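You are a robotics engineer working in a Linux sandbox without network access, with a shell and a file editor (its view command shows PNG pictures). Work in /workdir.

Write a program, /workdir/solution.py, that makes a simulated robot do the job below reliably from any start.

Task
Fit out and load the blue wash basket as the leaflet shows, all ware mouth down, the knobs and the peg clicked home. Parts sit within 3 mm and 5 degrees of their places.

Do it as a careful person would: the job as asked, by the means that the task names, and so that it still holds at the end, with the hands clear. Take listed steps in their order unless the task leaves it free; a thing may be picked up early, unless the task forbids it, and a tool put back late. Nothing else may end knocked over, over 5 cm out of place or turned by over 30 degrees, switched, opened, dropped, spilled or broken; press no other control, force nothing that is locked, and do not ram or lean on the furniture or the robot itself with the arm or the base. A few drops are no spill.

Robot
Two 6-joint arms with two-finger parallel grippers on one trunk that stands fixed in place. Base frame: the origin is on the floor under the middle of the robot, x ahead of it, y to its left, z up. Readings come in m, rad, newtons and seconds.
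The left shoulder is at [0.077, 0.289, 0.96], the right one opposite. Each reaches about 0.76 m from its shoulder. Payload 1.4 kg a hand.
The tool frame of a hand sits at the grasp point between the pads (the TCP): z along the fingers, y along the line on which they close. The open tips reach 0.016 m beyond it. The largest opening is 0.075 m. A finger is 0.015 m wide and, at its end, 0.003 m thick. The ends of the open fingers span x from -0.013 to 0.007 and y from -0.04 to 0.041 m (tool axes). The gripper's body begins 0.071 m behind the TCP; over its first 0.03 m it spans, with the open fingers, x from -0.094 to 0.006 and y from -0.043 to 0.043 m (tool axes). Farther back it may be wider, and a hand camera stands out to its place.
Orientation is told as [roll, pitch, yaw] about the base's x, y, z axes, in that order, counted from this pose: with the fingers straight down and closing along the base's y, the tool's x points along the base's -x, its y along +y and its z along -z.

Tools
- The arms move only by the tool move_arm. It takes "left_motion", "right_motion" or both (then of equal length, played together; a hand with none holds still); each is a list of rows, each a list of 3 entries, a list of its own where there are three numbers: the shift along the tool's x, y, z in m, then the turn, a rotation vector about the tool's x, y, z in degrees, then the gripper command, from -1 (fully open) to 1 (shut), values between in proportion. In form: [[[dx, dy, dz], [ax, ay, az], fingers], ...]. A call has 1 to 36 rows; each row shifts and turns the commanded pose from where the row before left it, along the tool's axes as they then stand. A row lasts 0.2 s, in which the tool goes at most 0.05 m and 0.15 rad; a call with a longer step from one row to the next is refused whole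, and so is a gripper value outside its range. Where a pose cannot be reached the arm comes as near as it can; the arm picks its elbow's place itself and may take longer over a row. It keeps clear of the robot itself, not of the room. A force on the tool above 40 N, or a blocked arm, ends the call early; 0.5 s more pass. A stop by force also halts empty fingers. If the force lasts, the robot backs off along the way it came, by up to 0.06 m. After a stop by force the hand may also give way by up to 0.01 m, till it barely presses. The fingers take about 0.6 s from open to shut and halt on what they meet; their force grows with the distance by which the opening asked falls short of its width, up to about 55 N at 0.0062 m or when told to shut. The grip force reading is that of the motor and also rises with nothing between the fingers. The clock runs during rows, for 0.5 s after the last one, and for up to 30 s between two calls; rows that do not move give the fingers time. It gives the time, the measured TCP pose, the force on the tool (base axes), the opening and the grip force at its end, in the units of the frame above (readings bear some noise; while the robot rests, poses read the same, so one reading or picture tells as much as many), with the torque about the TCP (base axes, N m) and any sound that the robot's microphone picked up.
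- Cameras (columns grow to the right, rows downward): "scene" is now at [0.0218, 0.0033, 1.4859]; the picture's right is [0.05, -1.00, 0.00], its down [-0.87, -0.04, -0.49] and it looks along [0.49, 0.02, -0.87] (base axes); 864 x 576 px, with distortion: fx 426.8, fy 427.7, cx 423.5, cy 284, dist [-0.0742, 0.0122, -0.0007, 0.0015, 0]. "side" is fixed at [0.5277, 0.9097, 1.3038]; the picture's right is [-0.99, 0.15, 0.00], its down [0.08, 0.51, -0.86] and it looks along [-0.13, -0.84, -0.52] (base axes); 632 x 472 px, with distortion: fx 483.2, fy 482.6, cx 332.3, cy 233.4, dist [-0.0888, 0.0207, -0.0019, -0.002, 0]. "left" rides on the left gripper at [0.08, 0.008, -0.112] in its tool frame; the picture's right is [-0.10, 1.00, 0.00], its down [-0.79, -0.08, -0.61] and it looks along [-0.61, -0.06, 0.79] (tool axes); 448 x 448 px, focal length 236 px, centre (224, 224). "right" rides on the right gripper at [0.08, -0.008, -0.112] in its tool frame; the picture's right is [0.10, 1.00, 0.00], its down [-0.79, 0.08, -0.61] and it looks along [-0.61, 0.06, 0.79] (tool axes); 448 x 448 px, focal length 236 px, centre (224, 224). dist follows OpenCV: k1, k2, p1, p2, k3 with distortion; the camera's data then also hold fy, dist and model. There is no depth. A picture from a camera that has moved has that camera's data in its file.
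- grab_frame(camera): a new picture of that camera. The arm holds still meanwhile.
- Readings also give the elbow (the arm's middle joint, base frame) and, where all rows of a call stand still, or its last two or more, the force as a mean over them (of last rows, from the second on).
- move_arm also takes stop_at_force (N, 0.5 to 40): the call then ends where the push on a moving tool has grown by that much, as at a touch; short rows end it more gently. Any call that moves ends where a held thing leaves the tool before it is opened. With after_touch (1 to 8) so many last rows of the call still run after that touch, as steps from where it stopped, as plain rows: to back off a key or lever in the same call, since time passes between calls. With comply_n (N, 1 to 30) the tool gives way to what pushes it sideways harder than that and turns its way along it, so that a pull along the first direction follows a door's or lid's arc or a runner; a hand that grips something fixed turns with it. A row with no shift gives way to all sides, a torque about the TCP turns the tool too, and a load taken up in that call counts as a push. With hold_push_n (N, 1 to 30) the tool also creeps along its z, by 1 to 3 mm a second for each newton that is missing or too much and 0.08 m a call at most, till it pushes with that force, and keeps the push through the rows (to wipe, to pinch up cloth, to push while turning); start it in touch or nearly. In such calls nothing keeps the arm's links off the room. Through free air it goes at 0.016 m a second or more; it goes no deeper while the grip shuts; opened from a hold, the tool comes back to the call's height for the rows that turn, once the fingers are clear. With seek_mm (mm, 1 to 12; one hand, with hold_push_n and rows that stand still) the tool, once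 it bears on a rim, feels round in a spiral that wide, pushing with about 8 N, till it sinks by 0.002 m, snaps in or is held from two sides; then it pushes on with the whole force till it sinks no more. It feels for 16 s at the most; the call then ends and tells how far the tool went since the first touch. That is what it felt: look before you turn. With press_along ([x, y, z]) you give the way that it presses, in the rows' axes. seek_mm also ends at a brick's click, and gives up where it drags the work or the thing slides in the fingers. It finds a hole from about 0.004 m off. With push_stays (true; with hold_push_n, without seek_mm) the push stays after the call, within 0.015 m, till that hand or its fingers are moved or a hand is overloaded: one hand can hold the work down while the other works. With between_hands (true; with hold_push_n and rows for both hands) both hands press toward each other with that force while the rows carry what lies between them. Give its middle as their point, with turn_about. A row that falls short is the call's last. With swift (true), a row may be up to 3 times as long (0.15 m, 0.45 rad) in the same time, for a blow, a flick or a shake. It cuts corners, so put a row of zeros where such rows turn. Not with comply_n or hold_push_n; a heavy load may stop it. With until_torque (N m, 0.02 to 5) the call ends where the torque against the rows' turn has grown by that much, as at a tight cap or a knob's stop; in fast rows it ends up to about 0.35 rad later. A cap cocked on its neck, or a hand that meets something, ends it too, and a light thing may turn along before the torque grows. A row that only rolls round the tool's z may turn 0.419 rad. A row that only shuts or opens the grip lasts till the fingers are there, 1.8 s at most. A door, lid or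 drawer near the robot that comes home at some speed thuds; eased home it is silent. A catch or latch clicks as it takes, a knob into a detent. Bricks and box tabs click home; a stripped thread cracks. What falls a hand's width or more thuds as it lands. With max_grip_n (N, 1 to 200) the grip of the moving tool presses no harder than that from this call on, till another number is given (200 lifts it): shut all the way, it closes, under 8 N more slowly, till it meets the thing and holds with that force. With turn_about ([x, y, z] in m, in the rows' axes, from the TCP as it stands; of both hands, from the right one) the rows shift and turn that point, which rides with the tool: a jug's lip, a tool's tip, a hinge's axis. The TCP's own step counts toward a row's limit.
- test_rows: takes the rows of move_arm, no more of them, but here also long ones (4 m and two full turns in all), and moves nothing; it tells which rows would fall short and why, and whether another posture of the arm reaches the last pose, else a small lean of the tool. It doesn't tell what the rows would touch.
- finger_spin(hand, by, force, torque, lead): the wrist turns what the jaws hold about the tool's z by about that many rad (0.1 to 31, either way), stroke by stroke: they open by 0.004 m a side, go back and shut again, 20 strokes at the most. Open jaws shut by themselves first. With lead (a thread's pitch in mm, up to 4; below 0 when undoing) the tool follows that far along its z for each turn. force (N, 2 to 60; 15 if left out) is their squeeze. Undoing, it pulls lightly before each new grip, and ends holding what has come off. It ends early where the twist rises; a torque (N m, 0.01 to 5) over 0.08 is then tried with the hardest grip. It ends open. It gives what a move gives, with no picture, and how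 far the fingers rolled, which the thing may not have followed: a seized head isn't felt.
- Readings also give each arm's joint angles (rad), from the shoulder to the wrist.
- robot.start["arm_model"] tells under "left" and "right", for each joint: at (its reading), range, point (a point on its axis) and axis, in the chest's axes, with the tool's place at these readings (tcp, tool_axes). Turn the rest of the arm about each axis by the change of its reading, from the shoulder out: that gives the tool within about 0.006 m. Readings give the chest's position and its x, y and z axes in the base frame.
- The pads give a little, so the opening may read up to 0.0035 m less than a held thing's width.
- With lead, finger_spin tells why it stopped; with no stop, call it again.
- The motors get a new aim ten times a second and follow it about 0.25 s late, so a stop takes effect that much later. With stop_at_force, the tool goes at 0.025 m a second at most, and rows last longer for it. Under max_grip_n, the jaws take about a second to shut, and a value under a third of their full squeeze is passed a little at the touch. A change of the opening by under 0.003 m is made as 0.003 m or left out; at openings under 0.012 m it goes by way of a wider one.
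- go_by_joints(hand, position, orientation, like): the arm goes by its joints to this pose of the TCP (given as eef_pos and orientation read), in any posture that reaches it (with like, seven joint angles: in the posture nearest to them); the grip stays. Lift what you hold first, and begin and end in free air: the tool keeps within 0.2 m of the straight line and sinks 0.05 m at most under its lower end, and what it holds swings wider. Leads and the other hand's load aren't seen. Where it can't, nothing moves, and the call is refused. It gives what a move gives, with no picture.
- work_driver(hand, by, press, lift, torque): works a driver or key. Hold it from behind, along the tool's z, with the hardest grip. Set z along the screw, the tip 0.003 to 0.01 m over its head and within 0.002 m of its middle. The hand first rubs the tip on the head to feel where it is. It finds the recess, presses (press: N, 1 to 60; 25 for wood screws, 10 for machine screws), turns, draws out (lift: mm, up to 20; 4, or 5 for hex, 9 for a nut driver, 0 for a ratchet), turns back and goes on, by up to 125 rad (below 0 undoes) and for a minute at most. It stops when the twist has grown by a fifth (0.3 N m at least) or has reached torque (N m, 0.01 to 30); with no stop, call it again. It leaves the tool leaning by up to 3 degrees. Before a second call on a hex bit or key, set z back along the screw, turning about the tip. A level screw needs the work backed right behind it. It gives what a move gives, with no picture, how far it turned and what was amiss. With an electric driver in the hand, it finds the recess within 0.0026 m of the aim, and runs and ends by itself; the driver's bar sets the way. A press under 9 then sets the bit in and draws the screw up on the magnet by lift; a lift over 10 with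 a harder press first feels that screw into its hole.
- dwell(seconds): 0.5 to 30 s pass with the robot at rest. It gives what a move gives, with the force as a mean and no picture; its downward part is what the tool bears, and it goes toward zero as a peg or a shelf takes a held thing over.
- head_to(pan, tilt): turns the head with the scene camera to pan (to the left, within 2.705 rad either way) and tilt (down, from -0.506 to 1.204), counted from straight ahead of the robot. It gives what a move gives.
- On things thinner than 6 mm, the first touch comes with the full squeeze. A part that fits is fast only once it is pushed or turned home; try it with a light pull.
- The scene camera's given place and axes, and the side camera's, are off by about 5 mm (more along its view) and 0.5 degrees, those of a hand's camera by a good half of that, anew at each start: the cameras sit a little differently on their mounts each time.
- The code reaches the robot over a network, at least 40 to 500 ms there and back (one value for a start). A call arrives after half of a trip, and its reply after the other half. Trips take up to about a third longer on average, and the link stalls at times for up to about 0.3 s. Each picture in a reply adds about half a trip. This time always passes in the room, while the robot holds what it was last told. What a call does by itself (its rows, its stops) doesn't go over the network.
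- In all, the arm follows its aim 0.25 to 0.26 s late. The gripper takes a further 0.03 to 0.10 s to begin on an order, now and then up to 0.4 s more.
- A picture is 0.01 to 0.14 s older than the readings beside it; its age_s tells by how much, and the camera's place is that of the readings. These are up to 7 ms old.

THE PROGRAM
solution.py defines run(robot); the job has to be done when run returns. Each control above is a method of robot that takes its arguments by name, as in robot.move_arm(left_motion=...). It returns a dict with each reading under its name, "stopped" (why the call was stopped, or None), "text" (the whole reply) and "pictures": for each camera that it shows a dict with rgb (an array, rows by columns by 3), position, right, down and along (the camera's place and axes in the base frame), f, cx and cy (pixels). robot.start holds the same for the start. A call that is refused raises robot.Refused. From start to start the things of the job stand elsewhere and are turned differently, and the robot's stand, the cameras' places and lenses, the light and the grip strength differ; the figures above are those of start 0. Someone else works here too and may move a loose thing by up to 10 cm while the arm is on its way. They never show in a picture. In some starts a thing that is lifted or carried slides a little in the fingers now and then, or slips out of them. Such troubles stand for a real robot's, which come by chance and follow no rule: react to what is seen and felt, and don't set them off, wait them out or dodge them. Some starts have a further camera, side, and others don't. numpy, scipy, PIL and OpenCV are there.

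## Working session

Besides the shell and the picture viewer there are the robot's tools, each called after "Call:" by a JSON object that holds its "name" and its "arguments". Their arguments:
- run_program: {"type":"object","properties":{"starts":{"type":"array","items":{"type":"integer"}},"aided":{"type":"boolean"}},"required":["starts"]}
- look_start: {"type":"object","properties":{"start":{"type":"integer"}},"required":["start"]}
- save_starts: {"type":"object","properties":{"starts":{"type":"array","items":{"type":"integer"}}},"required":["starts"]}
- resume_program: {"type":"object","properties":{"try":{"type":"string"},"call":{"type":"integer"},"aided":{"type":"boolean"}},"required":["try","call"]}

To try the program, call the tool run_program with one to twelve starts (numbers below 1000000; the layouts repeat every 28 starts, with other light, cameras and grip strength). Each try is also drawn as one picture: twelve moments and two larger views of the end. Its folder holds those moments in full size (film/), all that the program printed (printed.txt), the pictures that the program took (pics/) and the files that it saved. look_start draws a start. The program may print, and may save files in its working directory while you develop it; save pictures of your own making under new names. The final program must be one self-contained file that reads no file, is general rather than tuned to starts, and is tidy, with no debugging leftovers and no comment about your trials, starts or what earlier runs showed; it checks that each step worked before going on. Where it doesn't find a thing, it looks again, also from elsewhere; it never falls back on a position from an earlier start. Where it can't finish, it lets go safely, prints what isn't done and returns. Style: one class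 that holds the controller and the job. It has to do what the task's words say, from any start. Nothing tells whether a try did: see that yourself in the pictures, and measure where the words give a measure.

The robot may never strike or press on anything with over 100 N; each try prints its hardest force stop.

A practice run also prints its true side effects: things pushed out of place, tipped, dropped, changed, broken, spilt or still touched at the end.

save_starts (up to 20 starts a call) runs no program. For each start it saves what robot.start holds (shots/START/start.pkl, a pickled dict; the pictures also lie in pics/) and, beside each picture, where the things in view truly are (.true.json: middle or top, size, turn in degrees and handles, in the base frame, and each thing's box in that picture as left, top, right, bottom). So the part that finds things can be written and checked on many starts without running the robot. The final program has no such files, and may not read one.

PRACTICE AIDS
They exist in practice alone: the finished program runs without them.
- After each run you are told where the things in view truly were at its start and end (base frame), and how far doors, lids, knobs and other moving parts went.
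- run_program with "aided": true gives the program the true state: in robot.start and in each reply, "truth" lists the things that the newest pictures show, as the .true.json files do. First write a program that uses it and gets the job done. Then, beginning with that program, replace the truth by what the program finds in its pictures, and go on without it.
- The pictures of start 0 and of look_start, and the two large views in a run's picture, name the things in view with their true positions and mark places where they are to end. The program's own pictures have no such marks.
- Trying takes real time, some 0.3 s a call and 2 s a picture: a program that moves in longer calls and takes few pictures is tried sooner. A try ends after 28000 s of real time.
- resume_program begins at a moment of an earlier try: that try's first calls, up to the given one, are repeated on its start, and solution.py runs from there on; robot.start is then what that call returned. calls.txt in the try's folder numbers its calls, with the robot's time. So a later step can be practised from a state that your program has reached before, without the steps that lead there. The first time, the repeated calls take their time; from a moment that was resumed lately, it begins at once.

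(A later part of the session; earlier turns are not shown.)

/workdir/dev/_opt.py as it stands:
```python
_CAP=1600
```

```bash
cd /workdir; grep -v '^[0-9]*|[0-9]*   ' runs/035_start309/dbg.txt | grep -v 'drag\|calibrate\|holder\|survey\|pick True\|put True\|SOUND\|STOP stopped in row.*left the tool' | sed 's/ divider//; s/ax\[  0   0 100\]//g' | cut -c1-140 | sed -n '8,200p' | awk -F'|' '$1>280'
```

```text
289|652 CHECK upper True [0.3 0.1 0.8] 
289|652 STEP upper True
289|652 PLAN sauce pot [ 463 -222  779]  right tilt 31 w42 -> place [490  72 778]  t6
300|682  put False
301|686  set_aside True
307|696  examine sauce pot True [ 458 -225  779]    t9
307|696 PLAN sauce pot [ 540 -309  779]  right tilt 31 w42 -> place [490  72 778]  t5
360|786 CHECK sauce pot True [-0.2 -0.2 -0. ] 
360|786 PLAN sauce pot [ 458 -226  779]  right tilt 18 w42 -> place [492   6 778]  t3
398|854 CHECK sauce pot True [-0.6 -0.9 -0. ] 
398|854 PLAN sauce pot [ 601 -380  779]  right tilt 25 w42 -> place [493 -59 778]  t1
401|863  pick False open 56.3 F 0
406|873  examine sauce pot False [ 601 -380  779]    t34
409|910  search sauce pot True ['[623 223 775] ax[13 99  0]']
413|926  examine sauce pot True [592 284 788] ax[ 92 -37   9]   t39
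413|926 PLAN sauce pot [592 284 788] ax[ 92 -37   9] left tilt nan w62 -> stage [ 402 -234  774] ax[87 50  0] t4
423|979  pick False open 74.5 F 0
427|988  examine sauce pot True [585 266 782] ax[ 99 -10   4]   t38
427|988 PLAN sauce pot [585 266 782] ax[ 99 -10   4] left tilt nan w62 -> stage [ 402 -234  774] ax[87 50  0] t5
429|1025  pick False open 74.5 F 0
433|1034  examine sauce pot True [594 275 789] ax[-42  72  55]   t37
433|1034 PLAN sauce pot [594 275 789] ax[-42  72  55] left tilt 46 w42 -> stage [ 402 -234  779]  t9
436|1071  pick False open 56.8 F 0
441|1084  examine sauce pot True [598 277 789] ax[-38  75  54]   t33
441|1084 PLAN sauce pot [598 277 789] ax[-38  75  54] left tilt 43 w42 -> stage [ 402 -234  779]  t9
452|1137  pick False open 57.7 F 0
457|1151  examine sauce pot True [613 277 774] ax[-5 97 23]   t41
457|1151 PLAN sauce pot [613 277 774] ax[-5 97 23] left tilt 64 w42 -> stage [ 402 -234  779]  t8
468|1202  pick False open 57.7 F 0
473|1215  examine sauce pot True [614 272 774] ax[ 19 -98  -9]   t35
473|1215 PLAN sauce pot [614 272 774] ax[ 19 -98  -9] left tilt -75 w42 -> stage [592 121 771]  t3
482|1264  pick False open 57.7 F 0
487|1276  examine sauce pot True [609 275 777] ax[ 12 -99  -4]   t36
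487|1276 PLAN sauce pot [609 275 777] ax[ 12 -99  -4] left tilt nan w62 -> stage [ 402 -234  774] ax[-50 -87   0] t4
489|1310  pick False open 74.8 F 0
493|1320  examine sauce pot True [610 276 779] ax[ 12 -99  -4]   t33
493|1320 PLAN sauce pot [610 276 779] ax[ 12 -99  -4] left tilt nan w62 -> stage [ 402 -234  774] ax[-50 -87   0] t4
495|1354  pick False open 74.8 F 0
499|1364  examine sauce pot True [609 276 780] ax[ 12 -99  -4]   t36
499|1364 PLAN sauce pot [609 276 780] ax[ 12 -99  -4] left tilt nan w62 -> stage [ 402 -234  774] ax[-50 -87   0] t4
501|1398  pick False open 74.8 F 0
505|1407  examine sauce pot True [598 270 792] ax[ 58 -63 -51]   t41
505|1407 PLAN sauce pot [598 270 792] ax[ 58 -63 -51] left tilt 120 w42 -> stage [592 121 771] ax[  0  88 -47] t8
508|1445  pick False open 59.6 F 0
513|1456  examine sauce pot True [607 272 783] ax[-30  81  50]   t40
513|1456 PLAN sauce pot [607 272 783] ax[-30  81  50] left tilt 56 w42 -> stage [ 402 -234  779]  t11
523|1507  pick False open 58.2 F 0
528|1520  examine sauce pot True [606 276 785] ax[-32  81  49]   t36
528|1520 PLAN sauce pot [606 276 785] ax[-32  81  49] left tilt 60 w42 -> stage [ 402 -234  779]  t12
537|1571  pick False open 58.0 F 0
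542|1585  examine sauce pot True [613 276 775] ax[-7 96 26]   t49
542|1585 PLAN sauce pot [613 276 775] ax[-7 96 26] left tilt 75 w42 -> stage [ 402 -234  779]  t11
551|1634  pick False open 57.4 F 0
551|1634 STEP sauce pot False
556|1646  examine sauce pot True [589 262 782] ax[ 98 -21  -7]   t34
556|1646 PLAN tasting cup [ 457 -393  781] ax[  0   1 100] right tilt 18 w39 -> place [425  69 780]  t5
605|1762 CHECK tasting cup False [ 1.6 -1.5  0. ] 
605|1762 PLAN tasting cup [424  69 781]  left tilt -0 w39 -> place [425  70 780]  t4
638|1828 CHECK tasting cup True [-1.   0.1 -0. ] 
638|1828 PLAN tasting cup [ 456 -308  780]  right tilt 10 w39 -> place [425   5 780]  t5
649|1856  lift False roll -0 gone
649|1856  put False
655|1866  examine tasting cup True [ 453 -310  781]    t6
655|1866 PLAN tasting cup [ 453 -310  781]  right tilt 18 w39 -> place [425   5 780]  t5
689|1934 CHECK tasting cup True [0.2 0.7 0. ] 
689|1934 PLAN tasting cup [ 623 -231  781]  right tilt 31 w39 -> place [428 -60 780]  t2
737|2012 CHECK tasting cup True [-1.2  0.4  0. ] 
737|2012 STEP tasting cup True
737|2012 PLAN milk pot [ 544 -229  778]  right tilt 10 w44 -> place [359  68 778]  t6
765|2073 CHECK milk pot True [ 0.9 -0.1  0. ] 
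765|2073 PLAN milk pot [ 542 -392  778]  right tilt 18 w44 -> place [361   4 778]  t4
807|2150 CHECK milk pot False [-1.4  1.3  0. ] 
807|2150 PLAN milk pot [362   5 778]  left tilt 10 w44 -> place [360   4 778]  t3
844|2218 CHECK milk pot True [ 0.1 -0.5 -0. ] 
844|2218 PLAN milk pot [ 622 -314  778]  right tilt 31 w44 -> place [362 -62 778]  t2
901|2320 CHECK milk pot True [-1.   0.6  0.1] 
901|2320 STEP milk pot True
905|2330 CHECK tasting cup True [-0.9  0.1 -0.1] 
907|2335 CHECK tasting cup True [0.1 0.6 0. ] 
909|2339 CHECK tasting cup True [-0.8  0.3  0. ] 
911|2342 CHECK milk pot True [-0.6  0.5  0. ] 
913|2346 CHECK milk pot True [-0.5 -0.3  0. ] 
915|2349 CHECK milk pot True [ 0.7 -0.2  0. ] 
917|2353 CHECK sauce pot True [-0.5 -0.4  0. ] 
921|2362 CHECK sauce pot True [-0.3 -0.8 -0.1] 
921|2362 PLAN sauce pot [589 262 782] ax[ 98 -21  -7] left tilt 135 w42 -> stage [ 402 -234  774] ax[ 87 -50   0] t4
924|2373  pick False open 57.7 F 0
929|2384  examine sauce pot True [591 267 793] ax[ 64 -60 -49]   t42
929|2384 PLAN sauce pot [591 267 793] ax[ 64 -60 -49] left tilt 135 w42 -> stage [ 402 -234  774] ax[ 87 -50   0] t4
940|2436  pick False open 58.5 F 0
945|2445  examine sauce pot True [579 259 788] ax[-99   0  12]   t41
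945|2445 PLAN sauce pot [579 259 788] ax[-99   0  12] left tilt -40 w42 -> stage [592 121 771]  t5
948|2482  pick False open 57.4 F 0
953|2492  examine sauce pot False [579 259 788] ax[-99   0  12]   t59
957|2534  search sauce pot True ['[623 223 775] ax[14 99  0]']
961|2555  examine sauce pot True [590 291 799] ax[81 -1 59]   t80
961|2555 PLAN sauce pot [590 291 799] ax[81 -1 59] left tilt 75 w42 -> stage [ 402 -234  779]  t10
972|2606  pick False open 58.0 F 0
977|2616  examine sauce pot True [616 266 770] ax[   8 -100   -1]   t58
977|2616 PLAN sauce pot [616 266 770] ax[   8 -100   -1] left tilt nan w62 -> stage [ 402 -234  774] ax[-50 -87   0] t7
979|2650  pick False open 75.0 F 0
983|2660  examine sauce pot True [584 266 787] ax[100  -4   9]   t57
983|2660 PLAN sauce pot [584 266 787] ax[100  -4   9] left tilt nan w62 -> stage [ 402 -234  774] ax[87 50  0] t5
985|2697  pick False open 75.0 F 0
989|2708  examine sauce pot True [608 274 769] ax[ 52  80 -30]   t68
989|2708 PLAN sauce pot [608 274 769] ax[ 52  80 -30] left tilt 135 w42 -> stage [ 402 -234  774] ax[ 87 -50   0] t7
998|2755  pick False open 58.5 F 0
1003|2767  examine sauce pot False [608 276 770] ax[ 51  81 -29]   t60
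1006|2804  search sauce pot True ['[624 223 774] ax[16 99  0]']
1010|2824  examine sauce pot True [613 262 778] ax[ 19 -97 -13]   t69
1010|2824 PLAN sauce pot [613 262 778] ax[ 19 -97 -13] left tilt -75 w42 -> stage [592 121 771]  t6
1020|2874  pick False open 58.2 F 0
1025|2887  examine sauce pot True [585 265 789] ax[100  -7   6]   t60
1025|2887 PLAN sauce pot [585 265 789] ax[100  -7   6] left tilt nan w62 -> stage [ 402 -234  774] ax[87 50  0] t8
1027|2924  pick False open 75.0 F 0
1031|2934  examine sauce pot True [578 261 775] ax[   4   -1 -100]   t61
1031|2934 PLAN sauce pot [578 261 775] ax[   4   -1 -100] left tilt 135 w42 -> stage [ 402 -234  774] ax[ 87 -50   0] t9
1035|2976  pick False open 57.4 F 0
1040|2988  examine sauce pot False [578 261 775] ax[   4   -1 -100]   t59
1043|3025  search sauce pot True ['[623 223 775] ax[14 99  0]']
1047|3045  examine sauce pot True [588 291 800] ax[80 -1 61]   t68
1047|3045 PLAN sauce pot [588 291 800] ax[80 -1 61] left tilt 75 w42 -> stage [ 402 -234  779]  t7
1050|3081  pick False open 57.1 F 0
1055|3092  examine sauce pot True [582 265 787] ax[100  -7   5]   t56
1055|3092 PLAN sauce pot [582 265 787] ax[100  -7   5] left tilt nan w62 -> stage [ 402 -234  774] ax[87 50  0] t6
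1057|3128  pick False open 75.0 F 0
1061|3139  examine sauce pot True [583 259 785] ax[100  -7   5]   t57
1061|3139 PLAN sauce pot [583 259 785] ax[100  -7   5] left tilt 135 w42 -> stage [ 402 -234  774] ax[ 87 -50   0] t7
1064|3176  pick False open 57.1 F 0
1069|3187  examine sauce pot True [586 259 782] ax[100  -5   0]   t59
1069|3187 PLAN sauce pot [586 259 782] ax[100  -5   0] left tilt 135 w42 -> stage [ 402 -234  774] ax[ 87 -50   0] t6
1072|3223  pick False open 57.1 F 0
1077|3234  examine sauce pot True [609 324 787] ax[15 98 11]   t52
1077|3234 PLAN sauce pot [609 324 787] ax[15 98 11] left tilt 75 w42 -> stage [ 402 -234  779]  t7
1086|3284  pick False open 58.2 F 0
1091|3297  examine sauce pot True [584 276 785] ax[100  -5   8]   t28
1091|3297 PLAN sauce pot [584 276 785] ax[100  -5   8] left tilt nan w62 -> stage [ 402 -234  774] ax[87 50  0] t4
1093|3333  pick False open 75.0 F 0
1097|3343  examine sauce pot True [602 279 777] ax[ 38  91 -15]   t37
1097|3343 PLAN sauce pot [602 279 777] ax[ 38  91 -15] left tilt nan w62 -> stage [ 402 -234  774] ax[87 50  0] t4
1105|3391  pick False open 75.0 F 0
1105|3391 STEP sauce pot False
1105|3391 STEP tasting cup True
1105|3391 STEP milk pot True
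1109|3401  examine sauce pot True [587 262 781] ax[99 -9  7]   t43
1109|3401 PLAN grid [612 372 758] ax[  1  -2 100] left tilt 25 w60 -> place [426   5 833]  t0
1156|3512 CHECK grid True [0.7 0.6 0.2] 
1156|3512 STEP grid True
1156|3512 PLAN knob [ 317 -197  750]  left tilt 25 w22 -> place [426 117 835]  t3
1187|3572 CHECK knob True click 
1187|3572 PLAN knob [ 372 -348  758]  right tilt -0 w22 -> place [ 430 -106  835]  t2
1221|3625 CHECK knob True click 
1221|3625 STEP knob True
```

```bash
cd /workdir; wc -l src/*.py; ls runs | tail -20; cat dev.sh; cat build.sh
```

```text
   142 src/a_geom.py
    97 src/b_shape.py
   211 src/c_models.py
   201 src/d_vision.py
   219 src/e_find.py
   280 src/f_control.py
   218 src/g_plan.py
   343 src/h_look.py
   482 src/i_job.py
  2193 total
032_start300
032_start302
032_start303
032_start313
033_solution.py
033_start295
033_start297
033_start298
033_start299
033_start301
033_start304
033_start305
033_start306
034_solution.py
034_start306
035_solution.py
035_start307
035_start308
035_start309
035_start310
#!/bin/bash
# [CAP=n] [HOOK=file] dev.sh [only-list|all] [run-dir call]
cd /workdir; echo "_CAP=${CAP:-900}" > dev/_opt.py
[ -n "$1" ] && [ "$1" != all ] && echo "_ONLY='$1'.split(',')" >> dev/_opt.py
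[ -n "$2" ] && python3 -c "
import base64,zlib,sys
print('_STATE=%r;_CALL=$3'%base64.b64encode(zlib.compress(open('runs/$2/st%04d.pkl'%$3,'rb').read())))" >> dev/_opt.py
./build.sh dev/_opt.py $HOOK dev/tail.py
#!/bin/bash
cd /workdir; cat src/[a-z]_*.py "$@" > solution.py; python3 -m py_compile solution.py && date
```

```bash
cd /workdir; grep -n "def \|^class " src/*.py
```

```text
src/a_geom.py:20:def rx(a):
src/a_geom.py:24:def ry(a):
src/a_geom.py:28:def rz(a):
src/a_geom.py:32:def pose(place=(0, 0, 0), turn=None):
src/a_geom.py:40:def inv(T):
src/a_geom.py:44:def apply(T, points):
src/a_geom.py:48:def shifted(T, by):
src/a_geom.py:52:def to_pose(x):
src/a_geom.py:56:def to_vector(T):
src/a_geom.py:60:def yaw_of(T):
src/a_geom.py:64:def wrap(a, period=2 * np.pi):
src/a_geom.py:68:def unit(v):
src/a_geom.py:72:def tool_axes(yaw, tilt=0.0):
src/a_geom.py:77:def level_path(a, b):
src/a_geom.py:84:def spread_out(points, gap):
src/a_geom.py:100:def links(hand, q):
src/a_geom.py:113:def forward(hand, q):
src/a_geom.py:117:def joint_path(a, b, step=0.085):
src/a_geom.py:124:def inverse(hand, T):
src/b_shape.py:7:def line_edges(a, b, outward, n):
src/b_shape.py:13:def frame_edges(x0, x1, y0, y1, z, nx, ny, sign=1):
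src/b_shape.py:20:def circle(n):
src/b_shape.py:25:def box_corners(b):
src/b_shape.py:29:def round_corners(r, n=40):
src/b_shape.py:33:def shape(colour, boxes=(), rounds=(), hulls=None, edges=()):
src/b_shape.py:41:def surface(form):
src/b_shape.py:48:def hidden(eye, points, solids):
src/b_shape.py:68:def gaps(spheres, solids):
src/b_shape.py:73:def sphere_gaps(spheres, others):
src/b_shape.py:79:def distance(points, solids):
src/c_models.py:15:def finger_hulls(opening):
src/c_models.py:28:def hand_spheres(hand, opening):
src/c_models.py:40:def hand_shape(opening):
src/c_models.py:49:def arm_spheres(hand, q):
src/c_models.py:98:def turned_shape(colour, heights, radii, middle):
src/c_models.py:103:def divider_shape(colour, slots):
src/c_models.py:105:    def plate(corners):
src/c_models.py:127:def grasp(height, tilt, along=0.0, yaw=0.0):
src/c_models.py:132:def grip_tilt(G):
src/c_models.py:137:def make_kind(name, form, grip_at, width, squeeze, entry, places, turn=0.0):
src/c_models.py:170:def ware_row(y):
src/c_models.py:204:def stroke_point(slope):
src/d_vision.py:12:def make_view(picture):
src/d_vision.py:31:def project(view, T, points):
src/d_vision.py:37:def on_plane(view, pixels, z):
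src/d_vision.py:44:def sample(image, pixels, border=cv2.BORDER_REPLICATE):
src/d_vision.py:51:def is_valid(view, pixels):
src/d_vision.py:55:def contrast(view, colour):
src/d_vision.py:63:def colour_mask(view, colour):
src/d_vision.py:78:def fill_hull(image, pixels, value):
src/d_vision.py:83:def without(view, hulls, T, border=1):
src/d_vision.py:92:def without_spheres(view, spheres):
src/d_vision.py:101:def outline(view, hulls, T, spacing=4.0):
src/d_vision.py:126:def edge_normals(view, edges, T):
src/d_vision.py:134:def find_edges(view, image, pixels, normals, reach):
src/d_vision.py:152:def doubt(shift, turn, T=None):
src/d_vision.py:158:def moved_doubt(covariance, T):
src/d_vision.py:165:def fit_edges(view, image, model, T, covariance, reaches, solids=(), prior=None, strong=20.0):
src/e_find.py:2:def visible_edges(view, edges, form):
src/e_find.py:4:    def model(T):
src/e_find.py:9:def fit_basket(view, T, covariance, solids=(), coarse=False):
src/e_find.py:27:def stray_share(view, T):
src/e_find.py:35:def find_basket(view, like=None):
src/e_find.py:55:def find_ring(view, T, reach):
src/e_find.py:65:def attitudes(kind, fallen):
src/e_find.py:73:def any_attitudes(kind, like):
src/e_find.py:82:def resting_height(kind, turn):
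src/e_find.py:87:def scan(view, kind, turns, support, allowed):
src/e_find.py:120:def fit_part(view, kind, T, covariance, reach, solids=()):
src/e_find.py:141:def colour_share(view, kind, fit):
src/e_find.py:150:def track_part(view, kind, T, covariance, loose, solids=()):
src/e_find.py:169:def track_grid(view, T, covariance, solids):
src/e_find.py:176:def find_part(view, kind, turns, support, lift, allowed, known, fallen):
src/e_find.py:198:def scan_grid(view, z, allowed):
src/f_control.py:14:class BasketLoader:
src/f_control.py:17:    def __init__(self, robot):
src/f_control.py:34:    def read_pose(self, hand):
src/f_control.py:38:    def errors(self, hand, state=None):
src/f_control.py:42:    def modelled_pose(self, hand, q, state=None):
src/f_control.py:46:    def tool(self, hand):
src/f_control.py:50:    def joints(self, hand, T):
src/f_control.py:56:    def opening(self, hand):
src/f_control.py:59:    def basket(self, state=None):
src/f_control.py:63:    def frame(self, name):
src/f_control.py:67:    def pose_of(self, part):
src/f_control.py:70:    def over_basket(self, point):
src/f_control.py:73:    def set_pose(self, part, T, frame=None):
src/f_control.py:77:    def held(self, hand):
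src/f_control.py:80:    def things(self, *but):
src/f_control.py:83:    def loose_things(self, *but):
src/f_control.py:86:    def standing(self, *but):
src/f_control.py:90:    def obstacles(self, *but):
src/f_control.py:93:    def support(self, point):
src/f_control.py:100:    def take_joints(self, hand, q):
src/f_control.py:105:    def take_reply(self, reply):
src/f_control.py:111:    def sync(self, hand):
src/f_control.py:120:    def send(self, hand, commands, **options):
src/f_control.py:147:    def make_way(self, hand):
src/f_control.py:154:    def drive(self, hand, path, rest=1, free=True):
src/f_control.py:176:    def glide(self, hand, T, speed=0.012, **options):
src/f_control.py:187:    def settle(self, hand, T, points, within):
src/f_control.py:197:    def creep(self, hand, T, point, clear):
src/f_control.py:218:    def push(self, hand, poses, point, forces):
src/f_control.py:229:    def press(self, hand, T, point, forces):
src/f_control.py:232:    def route(self, hand, T):
src/f_control.py:250:    def travel(self, hand, T):
src/f_control.py:270:    def park(self, hand):
src/f_control.py:275:    def set_fingers(self, hand, opening, **options):
src/g_plan.py:3:    def posture_cost(self, hand, T):
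src/g_plan.py:14:    def raised(self, hand, T, height, slant=0.8):
src/g_plan.py:23:    def spheres(self, hand, poses, opening, part=None):
src/g_plan.py:34:    def other_arm(self, hand):
src/g_plan.py:38:    def holds(self, hand, part, T, way, slant, leaning=False):
src/g_plan.py:73:    def stroke(self, hand, held):
src/g_plan.py:100:    def meeting(self, hand, part, held, place):
src/g_plan.py:122:    def endings(self, part, place):
src/g_plan.py:138:    def stages(self, part, lying):
src/g_plan.py:168:    def may_lean(self, part, stage):
src/g_plan.py:172:    def plan(self, parts, place):
src/g_plan.py:174:        def table(part, T, slant=0.05, leaning=False, after=None):
src/g_plan.py:179:        def leg(begin, end):
src/g_plan.py:214:    def stage_at(self, T):
src/h_look.py:3:    def look(self, hand):
src/h_look.py:21:    def watch(self, hand, part):
src/h_look.py:40:    def look_at(self, hand, point, away, yaw=0.0, tilt=0.0, part=None, aside=False):
src/h_look.py:58:        def clear(T):
src/h_look.py:69:    def match_basket(self, view):
src/h_look.py:89:    def sight_basket(self, view):
src/h_look.py:101:        def misfit(state):
src/h_look.py:117:    def sight_part(self, view, part, more_doubt, arm_doubt=NO_DOUBT):
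src/h_look.py:145:    def refit_held(self, view, part, tilts):
src/h_look.py:155:    def scene_views(self):
src/h_look.py:163:    def hand_views(self):
src/h_look.py:169:    def on_table(self, points):
src/h_look.py:175:    def collect(self, view, kind, allowed, fallen=False):
src/h_look.py:177:        def unseen(points):
src/h_look.py:192:    def at_rest(self, part, T):
src/h_look.py:196:    def of_kind(self, kind):
src/h_look.py:199:    def placed(self, *kinds):
src/h_look.py:202:    def survey(self):
src/h_look.py:204:        def by_the_ware(points):
src/h_look.py:223:    def place_trays(self):
src/h_look.py:238:    def locate_holder(self, hand):
src/h_look.py:244:    def search(self, kind):
src/h_look.py:249:    def find_basket_again(self, hand):
src/h_look.py:260:    def move_basket_estimate(self, B):
src/h_look.py:264:    def calibrate(self, hand):
src/h_look.py:275:    def align_with_head(self, hand):
src/h_look.py:284:    def likeliest_fit(self, part, views):
src/h_look.py:286:        def nearby(points):
src/h_look.py:311:    def examine(self, part):
src/h_look.py:340:    def neighbours(self, part, within):
src/i_job.py:3:    def basket_room(self, poses):
src/i_job.py:9:    def basket_spot(self, turns, wish):
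src/i_job.py:17:    def basket_route(self, goal):
src/i_job.py:27:    def drag_basket(self, hand, route):
src/i_job.py:58:    def arrange_basket(self):
src/i_job.py:67:    def basket_near(self, T, shift, degrees):
src/i_job.py:73:    def relax(self, hand):
src/i_job.py:78:    def back_off(self, hand, height=HOVER):
src/i_job.py:83:    def approach(self, move):
src/i_job.py:106:    def grip(self, move):
src/i_job.py:127:    def close_on(self, hand, part, G, width):
src/i_job.py:137:    def check_hold(self, hand, view=None):
src/i_job.py:149:    def observe(self, move):
src/i_job.py:162:    def goal(self, move, height, aside=(0, 0)):
src/i_job.py:166:    def offsets(self, move):
src/i_job.py:171:    def line_up(self, move, height, within, aside=(0, 0)):
src/i_job.py:174:    def way_to_hold(self, move, T, staging):
src/i_job.py:178:    def let_down(self, move, start, end, aside=(0, 0)):
src/i_job.py:184:    def carry(self, move, height):
src/i_job.py:200:    def swing_peg(self, move):
src/i_job.py:231:    def hand_over(self, move):
src/i_job.py:254:    def lower_ware(self, move):
src/i_job.py:272:    def thread(self, move):
src/i_job.py:294:    def take_home(self, move):
src/i_job.py:315:    def lift(self, move):
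src/i_job.py:330:    def put(self, move):
src/i_job.py:342:    def set_aside(self, move):
src/i_job.py:355:    def put_down(self, hand):
src/i_job.py:363:    def let_go(self, move):
src/i_job.py:369:    def check_place(self, part, place, hand):
src/i_job.py:396:    def open_places(self, kind):
src/i_job.py:401:    def next_move(self, kind):
src/i_job.py:410:    def take_stock(self, kind):
src/i_job.py:420:    def fit_one(self, kind):
src/i_job.py:442:    def do_step(self, kind):
src/i_job.py:448:    def inspect(self):
src/i_job.py:454:    def prepare(self):
src/i_job.py:464:    def work(self):
src/i_job.py:467:    def run(self):
src/i_job.py:481:def run(robot):
```

```bash
cd /workdir; cat src/h_look.py
```

```text
    # ------------------------------------------------------------ looking

    def look(self, hand):
        """A picture from a hand, placed by the calibrated arm, with the fingers masked out."""
        arm = self.arms[hand]
        view = make_view(self.robot.grab_frame(camera=hand)["pictures"][hand])
        self.take_joints(hand, inverse(hand, view.T @ inv(CAMERA_IN_TOOL[hand])))
        view.valid[300:] = 0
        view.T, fingers = arm.mount, finger_hulls(self.opening(hand))
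        if len(arm.mounts) < 7 and self.opening(hand) > 0.07:
            fit = fit_edges(view, contrast(view, "dark"), lambda T: outline(view, fingers, T, 3),
                            np.eye(4), doubt(0.006, 1e-5), [24, 16, 10, 5, 3, 2], strong=8)
            if fit.score > 0.5:
                arm.mounts.append(arm.mount[:3, 3] - fit.T[:3, 3])
                view.T = arm.mount = pose(np.median(arm.mounts, axis=0), arm.mount[:3, :3])
        view = without(view, fingers, np.eye(4), 2)
        view.T, view.hand, view.doubt, other = self.tool(hand) @ arm.mount, hand, NO_DOUBT, OTHER[hand]
        view = without(view, finger_hulls(self.opening(other)), self.tool(other), 2)
        return without_spheres(view, self.other_arm(hand)[FINGER_SPHERES:])

    def watch(self, hand, part):
        """A picture of a part at the basket from aside, by the idle hand; None if the basket is not made out."""
        arm, point = self.arms[hand], self.pose_of(part)[:3, 3]
        if arm.watching is not None and np.linalg.norm(point - arm.watching) < 0.05:
            view = self.look(hand)
        else:
            self.set_fingers(hand, FULL_OPENING)
            view = self.look_at(hand, 0.6 * point + 0.4 * self.basket()[:3, 3], 0.26 if part.kind.round else 0.31,
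                                0, 22, part, aside=True)
            arm.watching = point
        fit = self.match_basket(view)
        if fit is None:
            arm.watching = None
            return None
        if np.linalg.norm((fit.T - self.basket())[:3, 3]) > 0.012 and self.sight_basket(view):
            fit.T = self.basket()
        view.T = self.basket() @ inv(fit.T) @ view.T
        return view

    def look_at(self, hand, point, away, yaw=0.0, tilt=0.0, part=None, aside=False):
        """Brings a hand's camera to a clear view of the point, as near to the wished one as it can, and looks.

        A view from aside leaves the other hand where it is, and crosses that hand's line of sight.
        """
        azimuth, choices, other = np.arctan2(point[1] - 0.3 * SIDE[hand], point[0] - 0.06), [], OTHER[hand]
        screens = self.standing(part) + [(hand_shape(self.opening(other)), self.tool(other))]
        sight = unit(point - (self.tool(other) @ self.arms[other].mount)[:3, 3])
        for more_yaw, lean, farther in product((0, 20, -20, 45, -45, 70, -70, 95, -95), (-10, 0, 10, 20, 30, 38),
                                               (1, 1.2, 1.5, 2)):
            turn = tool_axes(azimuth + rad(yaw + more_yaw), rad(lean))
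            eye = point - turn @ [-0.39, 0, 0.92] * away * farther
            T = pose(eye - turn @ self.arms[hand].mount[:3, 3], turn)
            cost = 0.4 * self.posture_cost(hand, T) + abs(more_yaw) / 30 + abs(lean - tilt) / 15 + 4 * (farther - 1)
            if part and cost < np.inf:
                cost += 8 * hidden(eye, apply(self.pose_of(part), part.kind.surface) + 0.003 * UP, screens).mean()
            choices.append((cost + aside * 4 * (sight @ unit(point - eye)) ** 2, T))

        def clear(T):
            spheres = self.spheres(hand, [T], self.opening(hand), self.held(hand))
            return (gaps(spheres, self.obstacles(self.held(hand)))[0] > (0.02 if self.arms[hand].looks > 1 else 0.04)
                    and (not aside or sphere_gaps(spheres, self.other_arm(hand))[0] > ARM_GAP + 0.02))

        choices.sort(key=lambda choice: choice[0])
        for T in islice((T for cost, T in choices if cost < np.inf and clear(T)), 6):
            if self.travel(hand, T) or self.reply["stopped"]:
                break
        return self.look(hand)

    def match_basket(self, view):
        """The basket's fit in a hand's view, or None."""
        B, solids = self.basket(), self.things()
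        fit = fit_basket(view, B, doubt(0.004, 0.012), solids)
        if self.arms[view.hand].looks < 2 or fit.rim < 0.45 or fit.stray > 0.004:
            other = fit_basket(view, B, doubt(0.02, 0.08), solids, coarse=True)
            if other.score + other.rim - 9 * other.stray > fit.score + fit.rim - 9 * fit.stray + 0.05:
                fit = other
        if not (fit.score + fit.rim > 0.55 and fit.rim > 0.25 and fit.count > 30 and fit.stray < 0.012):
            fit = Record(T=B, information=np.zeros((6, 6)))
        for grid in self.placed(GRID):
            lid = fit_part(view, GRID, fit.T @ grid.T, doubt(0.004, 0.012), 11, self.things(grid))
            if lid.score > 0.6 and lid.count > 60:
                information = np.linalg.inv(moved_doubt(lid.covariance + doubt(0.0004, 0.002), grid.T))
                pull = information @ to_vector(inv(fit.T) @ lid.T @ inv(grid.T))
                step = np.linalg.solve(fit.information + information, pull)
                fit = Record(T=fit.T @ to_pose(step), information=fit.information + information)
        view.doubt = np.linalg.inv(fit.information + np.linalg.inv(doubt(0.004, 0.012)))
        return fit if fit.information.any() else None

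    def sight_basket(self, view):
        """Fits the basket in a hand's view and updates the arm's calibration and the basket's place by it."""
        hand, B, fit = view.hand, self.basket(), self.match_basket(view)
        arm = self.arms[hand]
        if fit is None:
            return False
        jump = to_vector(inv(B) @ fit.T)[[0, 1, 5]]
        if arm.looks > 3 or arm.looks and np.linalg.norm(jump[:2]) > 0.015:
            drift = np.square([0.0002, 0.0002, 0.001]) + 0.3 * jump[[1, 0, 2]] ** 2 + 0.3 * jump**2
            self.covariance[18:, 18:] += np.diag(drift)
        seen = inv(self.tool(hand)) @ fit.T

        def misfit(state):
            return to_vector(inv(self.modelled_pose(hand, arm.q, state)) @ self.basket(state) @ inv(seen))

        noise = moved_doubt(np.linalg.inv(fit.information + np.eye(6)), seen) + LOOK_NOISE
        state = self.state
        for _ in range(3):
            error = misfit(state)
            H = np.array([misfit(state + 1e-5 * e) - error for e in np.eye(21)]).T / 1e-5
            gain = self.covariance @ H.T @ np.linalg.inv(H @ self.covariance @ H.T + noise)
            state = self.state - gain @ (error + H @ (self.state - state))
        self.state, self.covariance = state, self.covariance - gain @ H @ self.covariance
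        arm.local = to_pose(LOOK_NOISE @ np.linalg.solve(noise, misfit(state)))
        arm.looks, self.basket_misses = arm.looks + 1, 0
        view.T = self.tool(hand) @ arm.mount
        return True

    def sight_part(self, view, part, more_doubt, arm_doubt=NO_DOUBT):
        """Fits a part near where it is thought to be, and corrects its pose and that of an arm that holds it."""
        T, noise = self.pose_of(part), arm_doubt
        if part.frame not in ("table", view.hand):
            noise = noise + moved_doubt(view.doubt, inv(T) @ self.basket()) + doubt(0.0004, 0.002)
        if part.frame == view.hand and part.width < 0.01 or part.frame == OTHER[view.hand] and part.kind.round:
            loose = NO_DOUBT
        elif part.frame in SIDE:
            loose = doubt([0.006, 0.0005, 0.006], [0.01, 0.12, 0.01], part.T)
        elif part.frame == "basket" and part.kind not in WARE:
            loose = doubt([0.001, 0.001, 0.006], [0.01, 0.08, 0.01])
        else:
            loose = doubt([0.012, 0.012, 0], [0, 0, 0.12], T)
        if part.kind is GRID and part.frame != view.hand:
            fit = track_grid(view, T, part.covariance + more_doubt + noise + 0.1 * loose, self.standing(part))
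        else:
            fit = track_part(view, part.kind, T, part.covariance + more_doubt + noise, loose, self.standing(part))
        if fit.score < 0.35:
            return False
        pull, own = np.linalg.solve(fit.prior, to_vector(inv(T) @ fit.T)), fit.prior - noise
        step = own @ pull
        part.T = part.T @ to_pose(step)
        part.covariance = own - own @ np.linalg.solve(fit.prior + np.linalg.inv(fit.information + np.eye(6)), own)
        if part.frame in SIDE:
            part.covariance += doubt(0.4 * np.linalg.norm(step[:3]), 0.3 * np.linalg.norm(step[3:]))
            self.arms[part.frame].local = self.arms[part.frame].local @ part.T @ to_pose(arm_doubt @ pull) @ inv(part.T)
        return True

    def refit_held(self, view, part, tilts):
        """Finds which of those tilts a part has swung to in the fingers."""
        tool, fits = self.tool(part.frame), []
        for tilt in tilts:
            held = pose(part.T[:3, 3], ry(rad(tilt - grip_tilt(inv(part.T)))) @ part.T[:3, :3])
            spread = doubt([0.002, 0.0005, 0.002], [0.02, 0.1, 0.02], held)
            fits.append(fit_part(view, part.kind, tool @ held, spread, 11, self.standing(part)))
        best = max(fits, key=lambda fit: fit.score * np.sqrt(fit.count) * (grip_tilt(inv(fit.T) @ tool) < tilts[0] + 4))
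        part.T, part.covariance = inv(tool) @ best.T, best.covariance + doubt(0.0005, 0.02)

    def scene_views(self):
        """Views of the table from the head, with both hands out of the way."""
        for hand in SIDE:
            self.park(hand)
        for pan, tilt in ((0.1, 1.0), (-0.3, 0.95), (0.45, 0.95)):
            self.robot.head_to(pan=pan, tilt=tilt)
            yield make_view(self.robot.grab_frame(camera="scene")["pictures"]["scene"])

    def hand_views(self):
        """Views of the table from the hands, for what the head cannot see."""
        for hand, x, y in (("right", -0.15, 0), ("right", 0.03, -0.05), ("right", -0.08, 0.22), ("left", -0.08, 0.28),
                           ("left", -0.1, 0.55), ("left", 0.05, 0.55)):
            yield self.look_at(hand, apply(self.trays[0][1], [x, y, 0]), 0.3)

    def on_table(self, points):
        if not self.trays:
            return (np.abs(points[..., 0] - self.basket()[0, 3]) < 0.27) & (np.abs(points[..., 1] - 0.08) < 0.6)
        x, y = (points - self.trays[0][1][:3, 3])[..., :2].T
        return (x > -0.265) & (x < np.where(y > 0.45, 0.2, 0.125)) & (y > -0.27) & (y < 0.85)

    def collect(self, view, kind, allowed, fallen=False):
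        """Adds the parts of that kind that are missed and show in the view. Tells whether all are known now."""
        def unseen(points):
            return allowed(points) & (distance(points, [(KNOB.form, T) for T in self.mirages]) > 0.01)

        while len(self.of_kind(kind)) < len(kind.places):
            fits = find_part(view, kind, attitudes(kind, fallen), self.support, 0, unseen, self.standing(), fallen)
            if not fits or fits[0].rank < (0.33 if kind is KNOB else 0.15):
                return False
            T = fits[0].T
            part = Record(number=next(self.numbers), kind=kind, place=None, stagings=0, tried=[], clicked=False,
                          fallen=False, upset=False, examined=not fallen and kind is not KNOB)
            self.set_pose(part, self.at_rest(part, T) if part.examined else T)
            part.covariance = doubt([0.005, 0.005, 0.001], [0.003, 0.003, 0.03], T)
            self.parts.append(part)
        return True

    def at_rest(self, part, T):
        """The pose T made level, and set on the surface under it."""
        return pose([*T[:2, 3], self.support(T[:3, 3]) + resting_height(part.kind, np.eye(3))], rz(yaw_of(T)))

    def of_kind(self, kind):
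        return [part for part in self.parts if part.kind is kind]

    def placed(self, *kinds):
        return [part for part in self.parts if part.kind in kinds and part.place is not None]

    def survey(self):
        """Finds the basket, the parts and the trays that these stand on."""
        def by_the_ware(points):
            return np.linalg.norm(points[:, :2] - np.mean([T[:2, 3] for T in ware], axis=0), axis=1) < 0.145

        B = None
        for view in self.scene_views():
            B = find_basket(view) if B is None else B
            if B is None:
                continue
            self.state[18:] = [*B[:2, 3], yaw_of(B)]
            found = [self.collect(view, kind, self.on_table) for kind in (TASTING_CUP, MILK_POT, *DIVIDERS, GRID)]
            ware = [self.pose_of(part) for part in self.parts if part.kind in WARE]
            if len(ware) >= 4:
                found.append(self.collect(view, SAUCE_POT, by_the_ware))
                self.place_trays()
                found += [self.collect(view, KNOB, self.on_table), self.collect(view, PEG, self.on_table, True)]
                if all(found):
                    break
        return len(self.trays) == 2

    def place_trays(self):
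        """The ware stands in three rows of three on its tray, and the dividers side by side in their rack."""
        ware = np.array([self.pose_of(part)[:3, 3] for part in self.parts if part.kind in WARE])
        steps = (ware[:, None] - ware).reshape(-1, 3)
        steps = steps[np.abs(np.linalg.norm(steps, axis=1) - WARE_PITCH) < 0.012]
        turn = rz(np.median(wrap(np.arctan2(steps[:, 1], steps[:, 0]), np.pi / 2)) if len(steps) else 0)
        middle = turn @ np.median(ware @ turn, axis=0)
        self.trays = [(WARE_TRAY, pose([*middle[:2], TABLE], turn))]
        self.bounds = [STAND, (BACKDROP, pose([*middle[:2], TABLE]))]
        plates = [self.pose_of(part) for part in self.parts if part.kind in DIVIDERS]
        if plates:
            turn = rz(np.median([wrap(yaw_of(T) + np.pi / 2, np.pi) for T in plates]))
            self.trays.append((RACK_TRAY, pose([*np.mean([T[:2, 3] for T in plates], axis=0), TABLE], turn)))
        self.fixtures = [(PEG_HOLDER, self.trays[0][1] @ pose(HOLDER_PLACE))] + [(RAILS, T) for _, T in self.trays[1:]]

    def locate_holder(self, hand):
        top = shifted(self.fixtures[0][1], HOLDER_TOP * UP)
        clearness, middle = find_ring(self.look_at(hand, top[:3, 3], 0.17), top, 0.02)
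        if clearness > 20:
            self.fixtures[0] = (PEG_HOLDER, pose(middle - HOLDER_TOP * UP))

    def search(self, kind):
        """Looks for the missed parts of that kind, from the head and then from the hands."""
        return any(self.collect(view, kind, self.on_table, fallen=True)
                   for view in chain(self.scene_views(), self.hand_views()))

    def find_basket_again(self, hand):
        """Looks for the basket after it was not where it was thought to be."""
        self.basket_misses += 1
        for view in self.scene_views():
            B = find_basket(view, self.basket())
            if B is not None:
                self.move_basket_estimate(B)
                if self.sight_basket(self.look_at(OTHER[hand] if self.held(hand) else hand, B[:3, 3], 0.27)):
                    return True
        return False

    def move_basket_estimate(self, B):
        self.state[18:] = [*B[:2, 3], yaw_of(B)]
        self.covariance[18:, 18:] += np.diag(np.square([0.01, 0.01, 0.05]))

    def calibrate(self, hand):
        """Learns how an arm's readings are off, from views of the basket in different postures."""
        self.set_fingers(hand, FULL_OPENING)
        for yaw, tilt in ((0, 15), (60, 0), (-60, 10), (0, -5), (0, 32), (30, 10), (-30, 20)):
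            view = self.look_at(hand, self.basket()[:3, 3] + 0.02 * UP, 0.27, yaw, tilt)
            if not self.sight_basket(view):
                self.find_basket_again(hand)
            if self.arms[hand].looks >= 5:
                return True
        return self.arms[hand].looks >= 3

    def align_with_head(self, hand):
        """Shifts a freshly calibrated arm's frame onto the head's, in case the basket was moved meanwhile."""
        B = find_basket(next(self.scene_views()), self.basket())
        shift = np.zeros(2) if B is None else (B - self.basket())[:2, 3]
        if np.linalg.norm(shift) > 0.006:
            self.errors(hand)[1][:2] += shift
            self.state[18:20] += shift
            self.calibrate(hand)

    def likeliest_fit(self, part, views):
        """The fit near a part's last known place that agrees best with two views and rests on something; or None."""
        def nearby(points):
            return np.linalg.norm((points - point)[:, :2], axis=1) < 0.06 + lift / 2

        kind, point, solids = part.kind, self.pose_of(part)[:3, 3], self.standing(part)
        guesses = [T for T in (self.pose_of(part), *(self.basket() @ place for place in self.open_places(kind)))
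                   if np.linalg.norm((T[:3, 3] - point)[:2]) < 0.04]
        best, alone = (0.9, None), distance(point[None], solids)[0] > 0.04 + kind.corners.max()
        for lift, (first, second) in product((0, 0.013, 0.038, 0.025, 0.055, 0.072), (views, views[::-1])):
            if first is views[0] and (best[0] > 1.6 or lift and alone):
                break
            turns = any_attitudes(kind, self.pose_of(part))
            fits = find_part(first, kind, turns, self.support, lift, nearby, solids, True)
            for fit in fits + [fit_part(first, kind, T, doubt(0.004, turn), 11, solids)
                               for T in guesses for turn in (0.01, 0.1) if not lift]:
                other = fit_part(second, kind, fit.T, fit.covariance + 3 * LOOK_NOISE, 11, solids)
                fit = fit_part(first, kind, other.T, other.covariance + 3 * LOOK_NOISE, 5, solids)
                points = apply(other.T, kind.surface)
                lowest = points[points[:, 2].argmin()]
                gap = min(distance(points, self.obstacles(part)).min(), lowest[2] - self.support(lowest))
                score = sum(f.score * colour_share(view, kind, f) * min(1, f.count / 20)
                            for view, f in ((first, fit), (second, other)))
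                score += 0.04 * (other.T[2, 2] > 0.97 and kind is not PEG) - 0.5 * (not -0.007 < gap < 0.013)
                best = (score, other) if score > best[0] else best
        return best[1]

    def examine(self, part):
        """Looks at a part from two sides to settle where and how it lies. Forgets it if it is not there."""
        kind, point = part.kind, self.pose_of(part)[:3, 3]
        hand = "left" if point[1] > 0.03 else "right"
        self.set_fingers(hand, FULL_OPENING)
        views = []
        for yaw in (-40, 40):
            views.append(self.look_at(hand, point, 0.14 + 2 * kind.corners.max() ** 1.2, yaw, 0, part))
            if part.frame == "basket":
                self.sight_basket(views[-1])
        fit = self.likeliest_fit(part, views)
        if fit is None:
            self.parts.remove(part)
            self.mirages += [pose(point)] * (not part.tried)
            return False
        T, part.covariance, part.examined = fit.T, fit.covariance, True
        if T[2, 2] > 0.98 and abs(self.at_rest(part, T)[2, 3] - T[2, 3]) < 0.005:
            T = self.at_rest(part, T)
            part.covariance = doubt([0.002, 0.002, 0.0005], [0.008, 0.008, 0.02])
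        if kind is KNOB and T[2, 2] > 0.9:
            hole = sum(find_ring(view, T @ pose(0.009 * UP), 0.002)[0] for view in views)
            T = T @ pose(turn=rx(np.pi * (hole > 16)))
        self.set_pose(part, T)
        for other in self.neighbours(part, 0.18 if part.upset else 0.13):
            sighted = [self.sight_part(view, other, doubt([0.003, 0.003, 0], 0, other.T)) for view in views]
            other.examined = any(sighted) or not part.upset
        part.upset = False
        return True

    def neighbours(self, part, within):
        return [other for other in self.parts if other.frame == "table" and other.examined and other is not part
                and np.linalg.norm((other.T - self.pose_of(part))[:3, 3]) < within]
```

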